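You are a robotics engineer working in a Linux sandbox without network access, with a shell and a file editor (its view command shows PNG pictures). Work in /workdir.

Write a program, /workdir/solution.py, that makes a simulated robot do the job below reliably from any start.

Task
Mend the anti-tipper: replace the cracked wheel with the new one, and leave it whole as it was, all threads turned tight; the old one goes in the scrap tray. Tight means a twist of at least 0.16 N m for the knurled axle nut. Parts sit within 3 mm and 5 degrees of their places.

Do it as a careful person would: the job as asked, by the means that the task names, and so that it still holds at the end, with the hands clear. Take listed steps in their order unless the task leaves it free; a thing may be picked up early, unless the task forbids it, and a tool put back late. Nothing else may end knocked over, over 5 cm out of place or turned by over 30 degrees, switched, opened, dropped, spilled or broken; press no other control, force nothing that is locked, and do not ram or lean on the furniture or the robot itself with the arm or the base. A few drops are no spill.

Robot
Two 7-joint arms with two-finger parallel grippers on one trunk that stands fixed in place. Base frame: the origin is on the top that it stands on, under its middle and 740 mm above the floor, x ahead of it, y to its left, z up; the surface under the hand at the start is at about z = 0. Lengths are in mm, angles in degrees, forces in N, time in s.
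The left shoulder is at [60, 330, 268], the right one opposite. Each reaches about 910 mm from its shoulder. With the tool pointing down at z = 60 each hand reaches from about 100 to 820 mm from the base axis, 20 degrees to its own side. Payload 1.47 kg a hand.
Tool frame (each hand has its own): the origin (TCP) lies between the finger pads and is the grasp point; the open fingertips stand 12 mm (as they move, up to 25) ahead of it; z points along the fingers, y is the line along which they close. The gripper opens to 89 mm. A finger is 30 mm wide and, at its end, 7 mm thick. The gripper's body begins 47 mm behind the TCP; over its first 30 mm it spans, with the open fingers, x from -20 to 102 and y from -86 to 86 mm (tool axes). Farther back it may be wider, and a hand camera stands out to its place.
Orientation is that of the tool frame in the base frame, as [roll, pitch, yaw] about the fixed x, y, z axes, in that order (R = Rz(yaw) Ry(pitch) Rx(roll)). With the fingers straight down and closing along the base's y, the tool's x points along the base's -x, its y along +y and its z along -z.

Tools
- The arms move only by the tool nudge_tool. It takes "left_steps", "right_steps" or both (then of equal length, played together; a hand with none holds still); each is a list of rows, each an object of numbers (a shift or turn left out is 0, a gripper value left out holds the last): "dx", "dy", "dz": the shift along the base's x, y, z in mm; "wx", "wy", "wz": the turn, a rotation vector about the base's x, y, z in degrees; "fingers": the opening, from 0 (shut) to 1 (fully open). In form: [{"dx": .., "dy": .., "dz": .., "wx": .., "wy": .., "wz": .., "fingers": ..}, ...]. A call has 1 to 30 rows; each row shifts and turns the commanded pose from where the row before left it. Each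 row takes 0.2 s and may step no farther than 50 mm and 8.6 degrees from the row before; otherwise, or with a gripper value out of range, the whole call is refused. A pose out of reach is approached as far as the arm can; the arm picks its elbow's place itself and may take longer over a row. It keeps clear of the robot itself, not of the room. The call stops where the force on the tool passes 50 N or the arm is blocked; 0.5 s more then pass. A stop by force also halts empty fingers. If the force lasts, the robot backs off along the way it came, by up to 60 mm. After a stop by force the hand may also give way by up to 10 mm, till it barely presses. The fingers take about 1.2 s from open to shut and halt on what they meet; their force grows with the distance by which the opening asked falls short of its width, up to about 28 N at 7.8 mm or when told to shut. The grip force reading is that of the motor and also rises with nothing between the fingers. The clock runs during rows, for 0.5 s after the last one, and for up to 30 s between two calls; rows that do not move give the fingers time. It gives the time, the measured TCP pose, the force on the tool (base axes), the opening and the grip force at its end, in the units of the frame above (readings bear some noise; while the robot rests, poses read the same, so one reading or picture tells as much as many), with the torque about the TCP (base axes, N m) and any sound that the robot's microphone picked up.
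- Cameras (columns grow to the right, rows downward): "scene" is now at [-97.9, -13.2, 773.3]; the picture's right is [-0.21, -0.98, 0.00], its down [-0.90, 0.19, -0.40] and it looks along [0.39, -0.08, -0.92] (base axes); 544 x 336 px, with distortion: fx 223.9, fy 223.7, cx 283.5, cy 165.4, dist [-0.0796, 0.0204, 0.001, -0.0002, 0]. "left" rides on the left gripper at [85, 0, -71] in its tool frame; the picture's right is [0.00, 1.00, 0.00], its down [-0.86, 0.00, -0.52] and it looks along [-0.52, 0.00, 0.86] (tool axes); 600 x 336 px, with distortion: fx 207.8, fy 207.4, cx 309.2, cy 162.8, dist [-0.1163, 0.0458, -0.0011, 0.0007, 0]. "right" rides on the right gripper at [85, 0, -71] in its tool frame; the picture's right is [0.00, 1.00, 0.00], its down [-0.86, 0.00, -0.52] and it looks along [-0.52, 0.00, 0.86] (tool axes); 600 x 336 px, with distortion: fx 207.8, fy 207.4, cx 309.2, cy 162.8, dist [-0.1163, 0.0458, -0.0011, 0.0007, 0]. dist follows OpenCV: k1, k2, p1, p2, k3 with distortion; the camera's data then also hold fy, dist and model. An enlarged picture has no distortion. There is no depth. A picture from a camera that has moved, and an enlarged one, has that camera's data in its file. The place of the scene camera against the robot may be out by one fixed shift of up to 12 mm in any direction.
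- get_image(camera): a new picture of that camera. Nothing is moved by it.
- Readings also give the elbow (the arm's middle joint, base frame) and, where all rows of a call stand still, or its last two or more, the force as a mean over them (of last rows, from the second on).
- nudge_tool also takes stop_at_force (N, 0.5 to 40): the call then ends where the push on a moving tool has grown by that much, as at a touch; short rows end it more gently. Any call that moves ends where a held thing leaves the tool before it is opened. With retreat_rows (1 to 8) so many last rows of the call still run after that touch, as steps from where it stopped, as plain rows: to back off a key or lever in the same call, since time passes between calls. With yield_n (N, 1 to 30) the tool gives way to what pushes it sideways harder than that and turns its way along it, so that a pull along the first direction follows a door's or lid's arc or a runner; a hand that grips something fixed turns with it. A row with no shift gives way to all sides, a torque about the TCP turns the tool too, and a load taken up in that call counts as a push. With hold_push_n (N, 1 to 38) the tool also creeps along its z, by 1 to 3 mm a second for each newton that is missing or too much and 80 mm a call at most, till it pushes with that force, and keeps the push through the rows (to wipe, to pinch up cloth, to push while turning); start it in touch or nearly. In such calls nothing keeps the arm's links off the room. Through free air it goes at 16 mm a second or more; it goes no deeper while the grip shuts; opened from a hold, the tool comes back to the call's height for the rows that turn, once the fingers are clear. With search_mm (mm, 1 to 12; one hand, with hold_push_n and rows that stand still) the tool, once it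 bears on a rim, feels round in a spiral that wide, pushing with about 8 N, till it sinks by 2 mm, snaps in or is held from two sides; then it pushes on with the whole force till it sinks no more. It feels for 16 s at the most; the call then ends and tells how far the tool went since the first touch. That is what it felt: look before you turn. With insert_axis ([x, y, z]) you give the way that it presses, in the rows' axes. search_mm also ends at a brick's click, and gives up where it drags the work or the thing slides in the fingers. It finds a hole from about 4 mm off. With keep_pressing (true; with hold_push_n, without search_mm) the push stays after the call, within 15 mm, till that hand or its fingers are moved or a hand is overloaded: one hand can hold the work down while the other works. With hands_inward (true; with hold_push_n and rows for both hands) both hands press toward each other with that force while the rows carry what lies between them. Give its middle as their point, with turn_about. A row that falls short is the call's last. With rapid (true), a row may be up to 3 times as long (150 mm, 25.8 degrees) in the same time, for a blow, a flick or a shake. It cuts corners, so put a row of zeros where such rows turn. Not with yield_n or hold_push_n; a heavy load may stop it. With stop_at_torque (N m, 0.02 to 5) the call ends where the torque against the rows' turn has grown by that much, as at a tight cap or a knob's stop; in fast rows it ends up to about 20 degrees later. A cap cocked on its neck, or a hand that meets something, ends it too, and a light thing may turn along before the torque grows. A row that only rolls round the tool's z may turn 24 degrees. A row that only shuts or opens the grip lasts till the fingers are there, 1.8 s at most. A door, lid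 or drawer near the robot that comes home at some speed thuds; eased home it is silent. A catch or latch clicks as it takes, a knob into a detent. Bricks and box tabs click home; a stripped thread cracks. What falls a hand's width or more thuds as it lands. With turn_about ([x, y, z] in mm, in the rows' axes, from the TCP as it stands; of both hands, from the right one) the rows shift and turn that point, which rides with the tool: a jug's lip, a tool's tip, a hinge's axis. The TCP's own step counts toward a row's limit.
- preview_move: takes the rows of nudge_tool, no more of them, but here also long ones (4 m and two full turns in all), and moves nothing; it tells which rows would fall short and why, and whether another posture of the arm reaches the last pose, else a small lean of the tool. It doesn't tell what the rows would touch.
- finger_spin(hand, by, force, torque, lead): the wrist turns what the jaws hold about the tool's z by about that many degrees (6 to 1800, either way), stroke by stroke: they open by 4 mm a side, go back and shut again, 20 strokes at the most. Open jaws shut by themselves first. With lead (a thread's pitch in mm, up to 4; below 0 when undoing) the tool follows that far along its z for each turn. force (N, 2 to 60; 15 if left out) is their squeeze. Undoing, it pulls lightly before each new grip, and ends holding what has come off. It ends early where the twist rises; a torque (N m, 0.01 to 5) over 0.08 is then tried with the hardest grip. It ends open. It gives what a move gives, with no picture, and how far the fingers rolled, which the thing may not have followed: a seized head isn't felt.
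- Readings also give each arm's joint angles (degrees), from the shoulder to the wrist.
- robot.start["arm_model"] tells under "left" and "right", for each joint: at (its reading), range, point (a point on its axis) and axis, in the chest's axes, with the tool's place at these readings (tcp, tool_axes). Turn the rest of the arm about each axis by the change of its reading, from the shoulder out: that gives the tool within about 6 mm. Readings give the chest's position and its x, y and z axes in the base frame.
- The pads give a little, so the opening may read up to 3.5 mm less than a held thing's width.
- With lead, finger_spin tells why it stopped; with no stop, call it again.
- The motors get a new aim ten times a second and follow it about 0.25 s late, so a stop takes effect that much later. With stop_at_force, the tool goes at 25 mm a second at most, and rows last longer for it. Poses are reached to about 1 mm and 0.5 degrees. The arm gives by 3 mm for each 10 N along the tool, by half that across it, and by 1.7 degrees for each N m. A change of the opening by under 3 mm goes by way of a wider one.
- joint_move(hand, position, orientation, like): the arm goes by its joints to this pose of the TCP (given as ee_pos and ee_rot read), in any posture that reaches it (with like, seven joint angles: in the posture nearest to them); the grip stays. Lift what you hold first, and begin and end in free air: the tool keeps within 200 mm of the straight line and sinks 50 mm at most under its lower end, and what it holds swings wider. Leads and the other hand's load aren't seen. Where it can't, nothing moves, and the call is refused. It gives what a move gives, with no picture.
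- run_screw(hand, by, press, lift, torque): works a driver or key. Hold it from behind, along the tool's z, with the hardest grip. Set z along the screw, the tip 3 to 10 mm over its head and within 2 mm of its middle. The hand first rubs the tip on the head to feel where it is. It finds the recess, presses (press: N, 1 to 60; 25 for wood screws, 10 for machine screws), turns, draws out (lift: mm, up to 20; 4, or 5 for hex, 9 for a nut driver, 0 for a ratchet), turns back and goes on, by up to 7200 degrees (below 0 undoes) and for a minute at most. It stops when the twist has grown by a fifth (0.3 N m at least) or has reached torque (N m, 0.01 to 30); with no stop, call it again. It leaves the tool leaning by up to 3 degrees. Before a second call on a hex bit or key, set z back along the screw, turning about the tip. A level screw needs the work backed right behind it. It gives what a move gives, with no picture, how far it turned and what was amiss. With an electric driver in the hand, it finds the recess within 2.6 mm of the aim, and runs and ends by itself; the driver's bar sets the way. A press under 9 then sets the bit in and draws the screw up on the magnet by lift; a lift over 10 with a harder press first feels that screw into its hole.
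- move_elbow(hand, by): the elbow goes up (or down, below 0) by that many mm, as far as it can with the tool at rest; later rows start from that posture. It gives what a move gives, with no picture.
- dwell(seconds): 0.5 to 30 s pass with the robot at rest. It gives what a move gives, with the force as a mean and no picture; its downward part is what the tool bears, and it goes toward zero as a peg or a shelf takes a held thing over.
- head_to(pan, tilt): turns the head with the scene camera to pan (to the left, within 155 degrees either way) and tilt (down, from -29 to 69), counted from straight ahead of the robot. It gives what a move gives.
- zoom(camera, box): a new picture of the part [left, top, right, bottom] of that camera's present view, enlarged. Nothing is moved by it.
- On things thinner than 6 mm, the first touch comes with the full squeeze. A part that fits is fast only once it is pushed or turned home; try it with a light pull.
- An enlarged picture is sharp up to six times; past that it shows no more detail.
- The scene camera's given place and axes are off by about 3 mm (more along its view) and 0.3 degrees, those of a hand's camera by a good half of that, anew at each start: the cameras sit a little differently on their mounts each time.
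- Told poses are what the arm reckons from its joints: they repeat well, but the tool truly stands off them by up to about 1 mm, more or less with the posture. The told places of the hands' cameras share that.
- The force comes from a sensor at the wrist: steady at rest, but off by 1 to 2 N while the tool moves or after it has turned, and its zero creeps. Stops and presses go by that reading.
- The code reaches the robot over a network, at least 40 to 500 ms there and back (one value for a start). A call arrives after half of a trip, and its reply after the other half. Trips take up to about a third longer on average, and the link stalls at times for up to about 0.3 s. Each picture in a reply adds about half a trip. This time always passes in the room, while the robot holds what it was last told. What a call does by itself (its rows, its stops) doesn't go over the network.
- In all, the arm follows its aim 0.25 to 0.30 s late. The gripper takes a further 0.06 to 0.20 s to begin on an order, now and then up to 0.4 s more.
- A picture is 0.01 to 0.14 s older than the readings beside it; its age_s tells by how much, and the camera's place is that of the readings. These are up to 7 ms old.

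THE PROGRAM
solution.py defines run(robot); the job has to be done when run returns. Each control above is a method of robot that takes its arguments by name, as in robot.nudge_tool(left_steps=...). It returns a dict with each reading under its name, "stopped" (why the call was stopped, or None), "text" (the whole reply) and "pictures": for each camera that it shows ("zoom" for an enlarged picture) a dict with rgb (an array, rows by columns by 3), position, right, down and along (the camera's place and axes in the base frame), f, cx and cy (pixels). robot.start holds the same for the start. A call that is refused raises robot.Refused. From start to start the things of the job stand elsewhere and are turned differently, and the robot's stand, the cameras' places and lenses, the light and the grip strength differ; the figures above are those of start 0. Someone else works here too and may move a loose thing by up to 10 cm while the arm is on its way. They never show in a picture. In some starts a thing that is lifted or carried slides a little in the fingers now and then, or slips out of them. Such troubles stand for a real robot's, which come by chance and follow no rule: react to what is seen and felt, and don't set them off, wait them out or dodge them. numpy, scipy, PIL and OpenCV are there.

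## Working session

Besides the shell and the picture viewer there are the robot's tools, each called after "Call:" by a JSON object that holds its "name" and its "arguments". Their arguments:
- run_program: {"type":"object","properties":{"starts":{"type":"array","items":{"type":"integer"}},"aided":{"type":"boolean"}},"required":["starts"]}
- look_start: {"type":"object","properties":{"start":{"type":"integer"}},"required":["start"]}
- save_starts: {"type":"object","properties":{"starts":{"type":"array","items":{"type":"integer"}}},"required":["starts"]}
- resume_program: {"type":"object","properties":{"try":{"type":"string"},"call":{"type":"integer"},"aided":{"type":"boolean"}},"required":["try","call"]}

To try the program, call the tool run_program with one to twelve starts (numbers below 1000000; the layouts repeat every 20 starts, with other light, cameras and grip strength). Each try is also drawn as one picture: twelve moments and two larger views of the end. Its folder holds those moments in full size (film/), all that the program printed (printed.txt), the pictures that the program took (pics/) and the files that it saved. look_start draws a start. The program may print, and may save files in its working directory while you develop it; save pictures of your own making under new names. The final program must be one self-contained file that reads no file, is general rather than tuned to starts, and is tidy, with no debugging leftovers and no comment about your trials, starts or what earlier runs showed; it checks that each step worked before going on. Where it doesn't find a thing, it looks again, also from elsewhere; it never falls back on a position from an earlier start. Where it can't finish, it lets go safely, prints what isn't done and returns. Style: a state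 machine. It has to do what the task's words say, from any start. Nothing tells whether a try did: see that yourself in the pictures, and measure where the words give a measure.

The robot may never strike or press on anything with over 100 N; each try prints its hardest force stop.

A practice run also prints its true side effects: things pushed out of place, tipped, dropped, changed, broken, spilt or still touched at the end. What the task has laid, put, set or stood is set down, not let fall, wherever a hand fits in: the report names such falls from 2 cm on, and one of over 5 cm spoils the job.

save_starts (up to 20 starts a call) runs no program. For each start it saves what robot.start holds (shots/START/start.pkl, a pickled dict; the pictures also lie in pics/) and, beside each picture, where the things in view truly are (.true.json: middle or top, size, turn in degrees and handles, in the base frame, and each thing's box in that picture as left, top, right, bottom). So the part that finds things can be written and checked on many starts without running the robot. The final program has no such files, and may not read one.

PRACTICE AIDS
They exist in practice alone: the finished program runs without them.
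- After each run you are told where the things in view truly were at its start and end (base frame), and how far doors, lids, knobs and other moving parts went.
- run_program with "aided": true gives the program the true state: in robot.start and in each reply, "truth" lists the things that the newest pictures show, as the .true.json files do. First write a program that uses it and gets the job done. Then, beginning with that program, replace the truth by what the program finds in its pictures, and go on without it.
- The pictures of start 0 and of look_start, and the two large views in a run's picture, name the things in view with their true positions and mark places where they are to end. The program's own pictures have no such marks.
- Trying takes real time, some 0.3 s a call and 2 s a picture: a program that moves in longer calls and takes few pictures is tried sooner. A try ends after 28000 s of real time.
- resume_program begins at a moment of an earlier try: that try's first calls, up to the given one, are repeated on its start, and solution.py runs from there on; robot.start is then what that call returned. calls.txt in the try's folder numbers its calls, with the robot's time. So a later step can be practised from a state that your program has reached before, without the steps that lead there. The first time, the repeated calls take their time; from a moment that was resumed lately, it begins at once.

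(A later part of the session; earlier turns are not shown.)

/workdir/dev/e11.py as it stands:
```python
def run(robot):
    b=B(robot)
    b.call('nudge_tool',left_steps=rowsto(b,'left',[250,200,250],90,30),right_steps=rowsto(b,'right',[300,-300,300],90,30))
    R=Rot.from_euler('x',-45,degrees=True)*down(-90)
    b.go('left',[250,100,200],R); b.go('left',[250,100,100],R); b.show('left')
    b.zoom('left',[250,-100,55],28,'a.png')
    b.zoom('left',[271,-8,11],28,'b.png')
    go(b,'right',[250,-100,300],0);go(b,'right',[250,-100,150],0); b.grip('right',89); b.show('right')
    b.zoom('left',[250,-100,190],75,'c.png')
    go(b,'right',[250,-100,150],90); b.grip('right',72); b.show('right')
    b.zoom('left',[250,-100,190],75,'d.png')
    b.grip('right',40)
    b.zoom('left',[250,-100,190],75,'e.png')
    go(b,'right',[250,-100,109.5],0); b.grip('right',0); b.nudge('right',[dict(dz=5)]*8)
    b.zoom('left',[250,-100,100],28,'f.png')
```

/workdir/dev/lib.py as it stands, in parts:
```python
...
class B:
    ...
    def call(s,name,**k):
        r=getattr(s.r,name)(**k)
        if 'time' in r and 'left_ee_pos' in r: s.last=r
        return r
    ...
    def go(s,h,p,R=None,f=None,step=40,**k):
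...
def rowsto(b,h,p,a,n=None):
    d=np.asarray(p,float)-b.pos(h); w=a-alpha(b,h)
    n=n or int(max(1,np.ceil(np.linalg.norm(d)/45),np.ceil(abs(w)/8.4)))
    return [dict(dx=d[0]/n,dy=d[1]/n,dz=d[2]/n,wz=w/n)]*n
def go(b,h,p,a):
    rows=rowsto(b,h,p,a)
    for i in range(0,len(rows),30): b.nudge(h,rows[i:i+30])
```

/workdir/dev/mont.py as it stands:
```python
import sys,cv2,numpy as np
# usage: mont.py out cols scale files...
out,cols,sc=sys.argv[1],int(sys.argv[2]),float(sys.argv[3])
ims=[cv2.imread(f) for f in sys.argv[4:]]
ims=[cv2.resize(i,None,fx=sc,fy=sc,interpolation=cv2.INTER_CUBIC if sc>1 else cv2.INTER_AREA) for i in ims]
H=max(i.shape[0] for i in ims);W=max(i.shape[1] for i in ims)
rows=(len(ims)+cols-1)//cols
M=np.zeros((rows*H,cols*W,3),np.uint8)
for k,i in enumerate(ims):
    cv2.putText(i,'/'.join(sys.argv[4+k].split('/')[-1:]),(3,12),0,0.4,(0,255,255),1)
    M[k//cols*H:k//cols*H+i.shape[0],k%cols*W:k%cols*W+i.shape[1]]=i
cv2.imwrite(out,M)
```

View /workdir/pics/v.png

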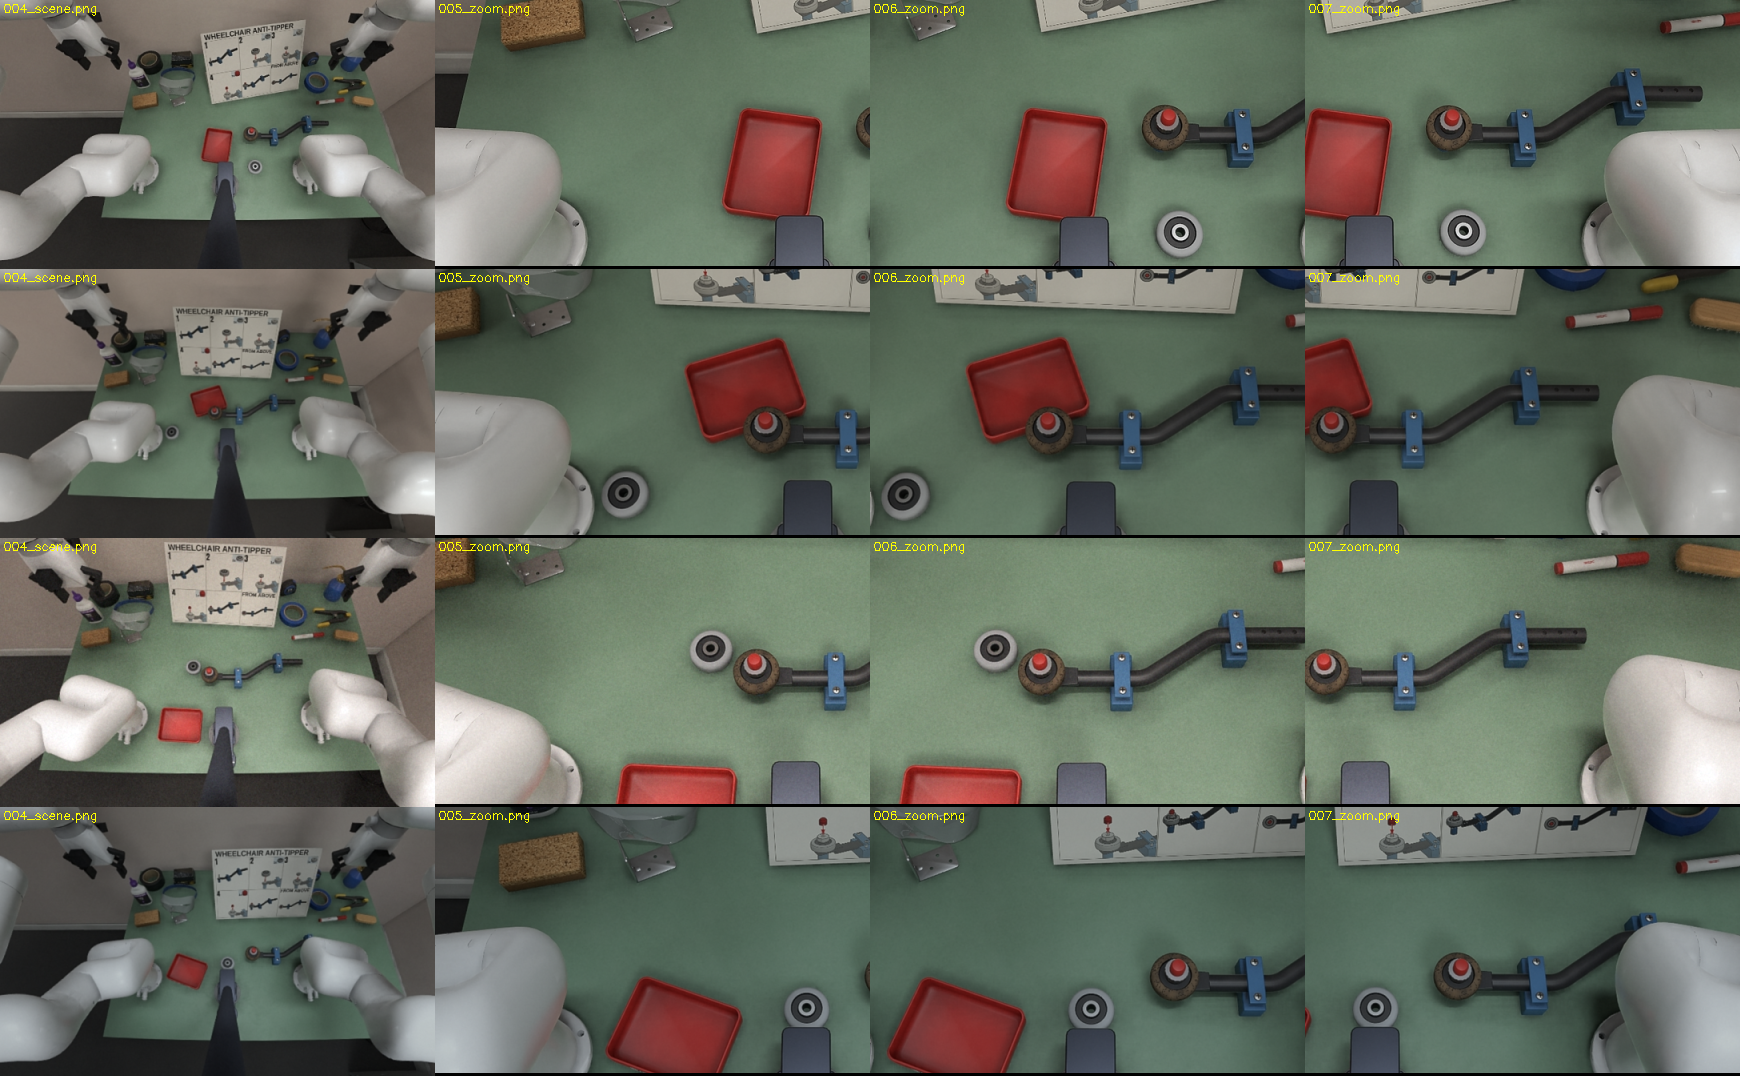

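```bash
cd /workdir; python3 - <<'E'
s=open('dev/e11.py').read()
s=s.replace("""    b.call('nudge_tool',left_steps=rowsto(b,'left',[250,200,250],90,30),right_steps=rowsto(b,'right',[300,-300,300],90,30))""","""    go(b,'left',[300,250,340],0); go(b,'left',[250,200,250],90); go(b,'right',[300,-300,300],90)""")
open('dev/e11.py','w').write(s)
E
cat dev/lib.py dev/e11.py > solution.py
```

```text
(no output)
```

Call:
{"name": "run_program", "arguments": {"starts": [0], "aided": true}}

```text
start 0: the program ran to its end; ended at 39 s after 26 calls; force stops 0; side effects: aw cap is still touched; picture: runs/015_start0/film.png
truly, at the start (base frame, mm): new wheel middle [271.0, -8.0, 11.0], turned 129.0 degrees; knurled axle nut middle [250.0, -100.0, 74.0], turned -90.0 degrees; axle cap middle [250.0, -100.0, 89.0], turned -90.0 degrees; cracked wheel middle [250.0, -100.0, 55.0], turned -90.0 degrees; scrap tray top [233.0, 183.0, 4.0], turned -69.0 degrees; wheel leaflet middle [518.0, -142.0, 133.0], turned -82.0 degrees; angle bracket middle [435.0, 220.0, 30.0], turned -65.0 degrees; safety goggles middle [540.0, 230.0, 37.0], turned -96.0 degrees; masking tape middle [540.0, -440.0, 13.0], turned -90.0 degrees; scrap tray middle [233.0, 183.0, 15.0], turned -69.0 degrees; marker pen middle [435.0, -490.0, 9.0], turned -82.0 degrees; tape measure middle [670.0, -430.0, 33.0], turned -70.0 degrees; sanding block middle [430.0, 370.0, 15.0], turned -78.0 degrees; box of wood screws middle [665.0, 220.0, 26.0], turned -85.0 degrees
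truly, at the end (base frame, mm): new wheel middle [271.0, -8.0, 11.0], turned 129.0 degrees; knurled axle nut middle [250.0, -100.0, 74.0], turned -90.0 degrees; axle cap middle [250.0, -100.0, 129.0], turned -90.0 degrees; cracked wheel middle [250.0, -100.0, 55.0], turned -90.0 degrees; scrap tray top [233.0, 183.0, 4.0], turned -69.0 degrees; scrap tray middle [233.0, 183.0, 15.0], turned -69.0 degrees; angle bracket middle [435.0, 220.0, 30.0], turned -65.0 degrees; wheel leaflet middle [518.0, -142.0, 133.0], turned -82.0 degrees; safety goggles middle [540.0, 230.0, 37.0], turned -96.0 degrees; sanding block middle [430.0, 370.0, 15.0], turned -78.0 degrees; glue bottle middle [530.0, 400.0, 88.0], turned -80.0 degrees; box of wood screws middle [665.0, 220.0, 26.0], turned -85.0 degrees
 t 15.1 pos [249.6, 101.0, 99.2] rot [180.0, 45.0, 90.2] F [-0.2, 0.3, -0.4] T [-0.07, -0.08, 0.03] op 88.9 gf 0.0 []
 t 22.4 pos [249.7, -100.2, 149.8] rot [-180.0, -0.1, 0.0] F [-0.1, -2.1, 0.2] T [0.29, 0.04, 0.12] op 88.9 gf 0.0 []
 t 27.5 pos [250.0, -100.3, 150.4] rot [179.9, -0.2, 90.3] F [-0.6, -1.5, 0.6] T [0.2, -0.05, 0.08] op 72.0 gf 0.1 []
```

```bash
cd /workdir; R=$(ls -d runs/* | tail -1); python3 dev/mont.py pics/v.png 2 1.5 $R/[a-f].png; ls $R/pics/*zoom.json | while read f; do cat $f; echo; done
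```

```text
{"position": [249.2, 210.2, 89.7], "right": [1.0, 0.005, 0.0004], "down": [0.0008, -0.2413, 0.9705], "along": [0.005, -0.9705, -0.2413], "f": 1210.1, "cx": 307.1, "cy": 4.7, "age_s": 0.14}
{"position": [249.3, 210.1, 89.8], "right": [1.0, 0.0051, 0.0006], "down": [0.0006, -0.241, 0.9706], "along": [0.0051, -0.9706, -0.241], "f": 1210.1, "cx": 193.6, "cy": 295.3, "age_s": 0.133}
{"position": [249.3, 210.1, 89.8], "right": [1.0, 0.0051, 0.0005], "down": [0.0007, -0.241, 0.9706], "along": [0.0051, -0.9706, -0.241], "f": 429.8, "cx": 303.3, "cy": -79.2, "age_s": 0.14}
{"position": [249.3, 210.1, 89.8], "right": [1.0, 0.0051, 0.0005], "down": [0.0007, -0.241, 0.9706], "along": [0.0051, -0.9706, -0.241], "f": 429.8, "cx": 303.3, "cy": -79.2, "age_s": 0.125}
{"position": [249.3, 210.1, 89.8], "right": [1.0, 0.0051, 0.0005], "down": [0.0007, -0.241, 0.9706], "along": [0.0051, -0.9706, -0.241], "f": 429.8, "cx": 303.3, "cy": -79.2, "age_s": 0.129}
{"position": [249.3, 210.1, 89.8], "right": [1.0, 0.0051, 0.0005], "down": [0.0007, -0.241, 0.9706], "along": [0.0051, -0.9706, -0.241], "f": 1179.4, "cx": 307.4, "cy": -172.6, "age_s": 0.138}
```

```bash
cd /workdir && ls && ls dev runs && cat dev/lib.py && cat dev/last.sh && cat dev/mont.py
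```

```text
dev
pics
runs
shots
solution.py
start0
tab.py
dev:
e1.py
e10.py
e11.py
e2.py
e3.py
e4.py
e5.py
e6.py
e7.py
e8.py
e9.py
kin.py
last.sh
lib.py
mont.py

runs:
002_start1
003_start0
004_start0
005_start0
006_start0
007_start0
008_start0
009_start0
010_start0
011_start0
012_start0
013_start1
013_start10
013_start2
013_start3
013_start4
013_start5
013_start6
013_start7
013_start8
013_start9
014_start0
015_start0
import numpy as np, cv2
from scipy.spatial.transform import Rotation as Rot
def sv(r,name,cam=None):
    cam=cam or list(r['pictures'])[0]
    cv2.imwrite(name,r['pictures'][cam]['rgb'][:,:,::-1])
def down(yaw): return Rot.from_euler('xyz',[180,0,180+yaw],degrees=True)
def proj(p,X):
    d=np.asarray(X,float)-p['position']; z=d@p['along']
    x,y=d@p['right']/z,d@p['down']/z
    if 'dist' in p:
        k1,k2,p1,p2,k3=p['dist']; r2=x*x+y*y; k=1+k1*r2+k2*r2*r2
        x,y=x*k+2*p1*x*y+p2*(r2+2*x*x),y*k+p1*(r2+2*y*y)+2*p2*x*y
    return np.stack([p['f']*x+p['cx'],p.get('fy',p['f'])*y+p['cy']],-1)
class B:
    def __init__(s,robot): s.r=robot; s.last=robot.start
    def pos(s,h): return np.array(s.last[h+'_ee_pos'],float)
    def rot(s,h): return Rot.from_euler('xyz',s.last[h+'_ee_rot'],degrees=True)
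    def show(s,h,tag=''):
        r=s.last
        extra=[l for l in r['text'].split('\n') if not l.startswith(('left','right','chest','head','time'))]
        print(tag,'t',r['time'],'pos',r[h+'_ee_pos'],'rot',r[h+'_ee_rot'],'F',r[h+'_ft_force'],'T',r[h+'_wrist_torque'],'op',r[h+'_opening'],'gf',r[h+'_gripper_force'],[e[:400] for e in extra])
    def call(s,name,**k):
        r=getattr(s.r,name)(**k)
        if 'time' in r and 'left_ee_pos' in r: s.last=r
        return r
    def nudge(s,h,rows,**k): return s.call('nudge_tool',**{h+'_steps':rows},**k)
    def go(s,h,p,R=None,f=None,step=40,**k):
        d=np.asarray(p,float)-s.pos(h)
        w=np.zeros(3) if R is None else (R*s.rot(h).inv()).as_rotvec(degrees=True)
        n=int(max(1,np.ceil(np.linalg.norm(d)/step),np.ceil(np.linalg.norm(w)/8)))
        row=dict(zip(('dx','dy','dz','wx','wy','wz'),map(float,np.r_[d,w]/n)))
        if f is not None: row['fingers']=f
        while n>0:
            r=s.nudge(h,[row]*min(n,30),**k); n-=30
        return r
    def grip(s,h,mm): return s.nudge(h,[dict(fingers=mm/89)])
    def zoom(s,cam,X,half,name):
        p=s.r.get_image(camera=cam)['pictures'][cam]
        u,v=proj(p,X); H,W=p['rgb'].shape[:2]
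        hw=half*W/H
        r=s.r.zoom(camera=cam,box=[int(max(0,u-hw)),int(max(0,v-half)),int(min(W,u+hw)),int(min(H,v+half))])
        sv(r,name); return r
    def truth(s,names=('axle cap','knurled axle nut','cracked wheel','new wheel')):
        r=s.r.get_image(camera='scene')
        for t in r.get('truth',[]):
            if t['name'] in names: print('   TRUE',t['name'],t.get('centre'),t.get('yaw'),t.get('tilt'),t.get('foot_top_z'))
    def fine(s,h,p,R=None,n=3,tol=0.25):
        for i in range(n):
            if np.linalg.norm(np.asarray(p)-s.pos(h))<tol: break
            s.go(h,p,R)
import json
SH={'left':np.array([60,330.]),'right':np.array([60,-330.])}
def phi(h,p): d=np.asarray(p[:2])-SH[h]; return np.degrees(np.arctan2(d[1],d[0]))
def alpha(b,h):
    a=b.last[h+'_ee_rot'][2]; w=b.last[h+'_joint angles'][6]*(1 if h=='left' else -1)
    return a+360*round((phi(h,b.pos(h))+w-a)/360)
def rowsto(b,h,p,a,n=None):
    d=np.asarray(p,float)-b.pos(h); w=a-alpha(b,h)
    n=n or int(max(1,np.ceil(np.linalg.norm(d)/45),np.ceil(abs(w)/8.4)))
    return [dict(dx=d[0]/n,dy=d[1]/n,dz=d[2]/n,wz=w/n)]*n
def go(b,h,p,a):
    rows=rowsto(b,h,p,a)
    for i in range(0,len(rows),30): b.nudge(h,rows[i:i+30])
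R=$(ls -d runs/* | tail -1); echo $R; cut -c1-${1:-400} $R/printed.txt; tail -1 $R/calls.txt
import sys,cv2,numpy as np
# usage: mont.py out cols scale files...
out,cols,sc=sys.argv[1],int(sys.argv[2]),float(sys.argv[3])
ims=[cv2.imread(f) for f in sys.argv[4:]]
ims=[cv2.resize(i,None,fx=sc,fy=sc,interpolation=cv2.INTER_CUBIC if sc>1 else cv2.INTER_AREA) for i in ims]
H=max(i.shape[0] for i in ims);W=max(i.shape[1] for i in ims)
rows=(len(ims)+cols-1)//cols
M=np.zeros((rows*H,cols*W,3),np.uint8)
for k,i in enumerate(ims):
    cv2.putText(i,'/'.join(sys.argv[4+k].split('/')[-1:]),(3,12),0,0.4,(0,255,255),1)
    M[k//cols*H:k//cols*H+i.shape[0],k%cols*W:k%cols*W+i.shape[1]]=i
cv2.imwrite(out,M)
```

View /workdir/pics/v.png

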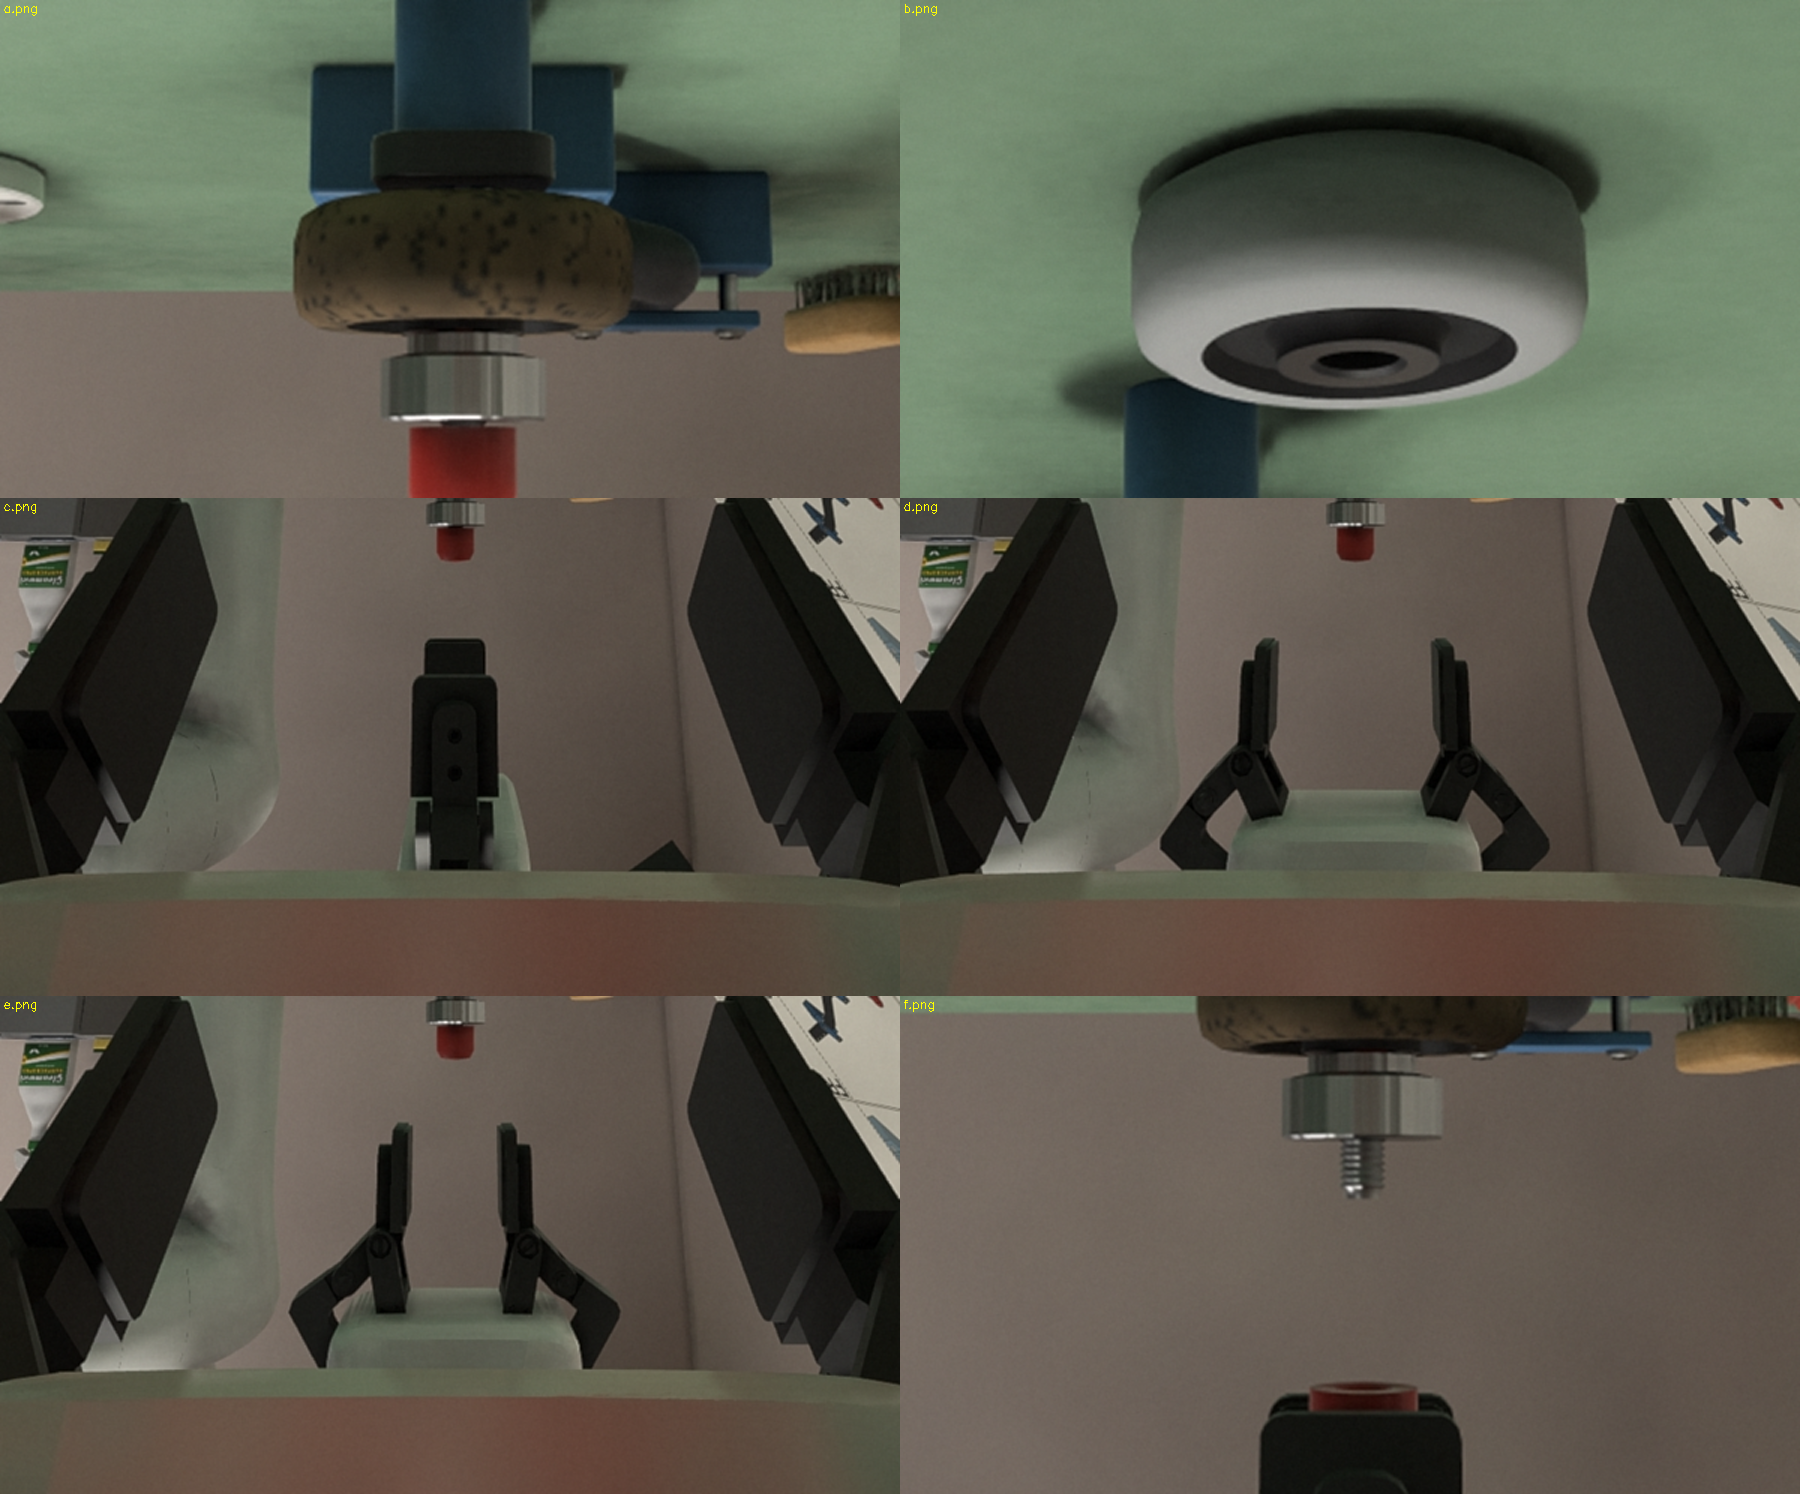

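```bash
cd /workdir && ls runs/015_start0/pics runs/015_start0 && cat dev/e11.py && for f in runs/015_start0/pics/*zoom.json; do echo $f; cat $f; echo; done | cut -c1-600
```

```text
runs/015_start0:
a.png
b.png
c.png
calls.txt
d.png
e.png
f.png
film
film.png
pics
printed.txt
solution.py

runs/015_start0/pics:
000_left.json
000_left.png
000_right.json
000_right.png
000_scene.json
000_scene.png
008_left.json
008_left.png
009_zoom.json
009_zoom.png
010_left.json
010_left.png
011_zoom.json
011_zoom.png
017_left.json
017_left.png
018_zoom.json
018_zoom.png
022_left.json
022_left.png
023_zoom.json
023_zoom.png
025_left.json
025_left.png
026_zoom.json
026_zoom.png
031_left.json
031_left.png
032_zoom.json
032_zoom.png
def run(robot):
    b=B(robot)
    go(b,'left',[300,250,340],0); go(b,'left',[250,200,250],90); go(b,'right',[300,-300,300],90)
    R=Rot.from_euler('x',-45,degrees=True)*down(-90)
    b.go('left',[250,100,200],R); b.go('left',[250,100,100],R); b.show('left')
    b.zoom('left',[250,-100,55],28,'a.png')
    b.zoom('left',[271,-8,11],28,'b.png')
    go(b,'right',[250,-100,300],0);go(b,'right',[250,-100,150],0); b.grip('right',89); b.show('right')
    b.zoom('left',[250,-100,190],75,'c.png')
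    go(b,'right',[250,-100,150],90); b.grip('right',72); b.show('right')
    b.zoom('left',[250,-100,190],75,'d.png')
    b.grip('right',40)
    b.zoom('left',[250,-100,190],75,'e.png')
    go(b,'right',[250,-100,109.5],0); b.grip('right',0); b.nudge('right',[dict(dz=5)]*8)
    b.zoom('left',[250,-100,100],28,'f.png')
runs/015_start0/pics/009_zoom.json
{"position": [249.2, 210.2, 89.7], "right": [1.0, 0.005, 0.0004], "down": [0.0008, -0.2413, 0.9705], "along": [0.005, -0.9705, -0.2413], "f": 1210.1, "cx": 307.1, "cy": 4.7, "age_s": 0.14}
runs/015_start0/pics/011_zoom.json
{"position": [249.3, 210.1, 89.8], "right": [1.0, 0.0051, 0.0006], "down": [0.0006, -0.241, 0.9706], "along": [0.0051, -0.9706, -0.241], "f": 1210.1, "cx": 193.6, "cy": 295.3, "age_s": 0.133}
runs/015_start0/pics/018_zoom.json
{"position": [249.3, 210.1, 89.8], "right": [1.0, 0.0051, 0.0005], "down": [0.0007, -0.241, 0.9706], "along": [0.0051, -0.9706, -0.241], "f": 429.8, "cx": 303.3, "cy": -79.2, "age_s": 0.14}
runs/015_start0/pics/023_zoom.json
{"position": [249.3, 210.1, 89.8], "right": [1.0, 0.0051, 0.0005], "down": [0.0007, -0.241, 0.9706], "along": [0.0051, -0.9706, -0.241], "f": 429.8, "cx": 303.3, "cy": -79.2, "age_s": 0.125}
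runs/015_start0/pics/026_zoom.json
{"position": [249.3, 210.1, 89.8], "right": [1.0, 0.0051, 0.0005], "down": [0.0007, -0.241, 0.9706], "along": [0.0051, -0.9706, -0.241], "f": 429.8, "cx": 303.3, "cy": -79.2, "age_s": 0.129}
runs/015_start0/pics/032_zoom.json
{"position": [249.3, 210.1, 89.8], "right": [1.0, 0.0051, 0.0005], "down": [0.0007, -0.241, 0.9706], "along": [0.0051, -0.9706, -0.241], "f": 1179.4, "cx": 307.4, "cy": -172.6, "age_s": 0.138}
```

```bash
cd /workdir && cat > dev/rect.py <<'E'
import sys,json,cv2,numpy as np
def load(p):
    d=json.load(open(p.replace('.png','.json'))); d={k:(np.array(v,float) if isinstance(v,list) else v) for k,v in d.items()}
    d['rgb']=cv2.imread(p)[:,:,::-1].copy(); return d
def proj(p,X):
    d=np.asarray(X,float)-p['position']; z=d@p['along']
    x,y=d@p['right']/z,d@p['down']/z
    if 'dist' in p:
        k1,k2,p1,p2,k3=p['dist']; r2=x*x+y*y; k=1+k1*r2+k2*r2*r2
        x,y=x*k+2*p1*x*y+p2*(r2+2*x*x),y*k+p1*(r2+2*y*y)+2*p2*x*y
    return np.stack([p['f']*x+p['cx'],p.get('fy',p['f'])*y+p['cy']],-1)
def plane(p,o,ex,ey,xr,yr,s):
    xs=np.arange(xr[0],xr[1],1/s); ys=np.arange(yr[1],yr[0],-1/s)
    X=np.asarray(o,float)+xs[None,:,None]*np.asarray(ex,float)+ys[:,None,None]*np.asarray(ey,float)
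    uv=proj(p,X).astype(np.float32)
    im=cv2.remap(p['rgb'],uv[...,0],uv[...,1],cv2.INTER_CUBIC)
    return im
def grid(im,xr,yr,s,step):
    im=np.ascontiguousarray(im[:,:,::-1])
    for x in range(int(np.ceil(xr[0]/step))*step,int(xr[1]),step):
        u=int(round((x-xr[0])*s)); im[::4,min(u,im.shape[1]-1)]=(0,255,255); cv2.putText(im,str(x),(u+2,12),0,0.4,(255,255,0),1)
    for y in range(int(np.ceil(yr[0]/step))*step,int(yr[1]),step):
        v=int(round((yr[1]-y)*s)); im[min(v,im.shape[0]-1),::4]=(0,255,255); cv2.putText(im,str(y),(2,v-2),0,0.4,(255,255,0),1)
    return im
E
python3 - <<'E'
import sys; sys.path.insert(0,'dev')
from rect import *
D='runs/015_start0/pics/'
def g(im): return (255*(im/255.)**0.6).astype(np.uint8)
a=load(D+'009_zoom.png'); xr,yr=(-36,36),(25,105)
A=grid(g(plane(a,[250,-100,0],[1,0,0],[0,0,1],xr,yr,10)),xr,yr,10,5)
f=load(D+'032_zoom.png'); yr=(55,135)
F=grid(g(plane(f,[250,-100,0],[1,0,0],[0,0,1],xr,yr,10)),xr,yr,10,5)
cv2.imwrite('pics/v.png',np.hstack([A,F]))
E
```

```text
(no output)
```

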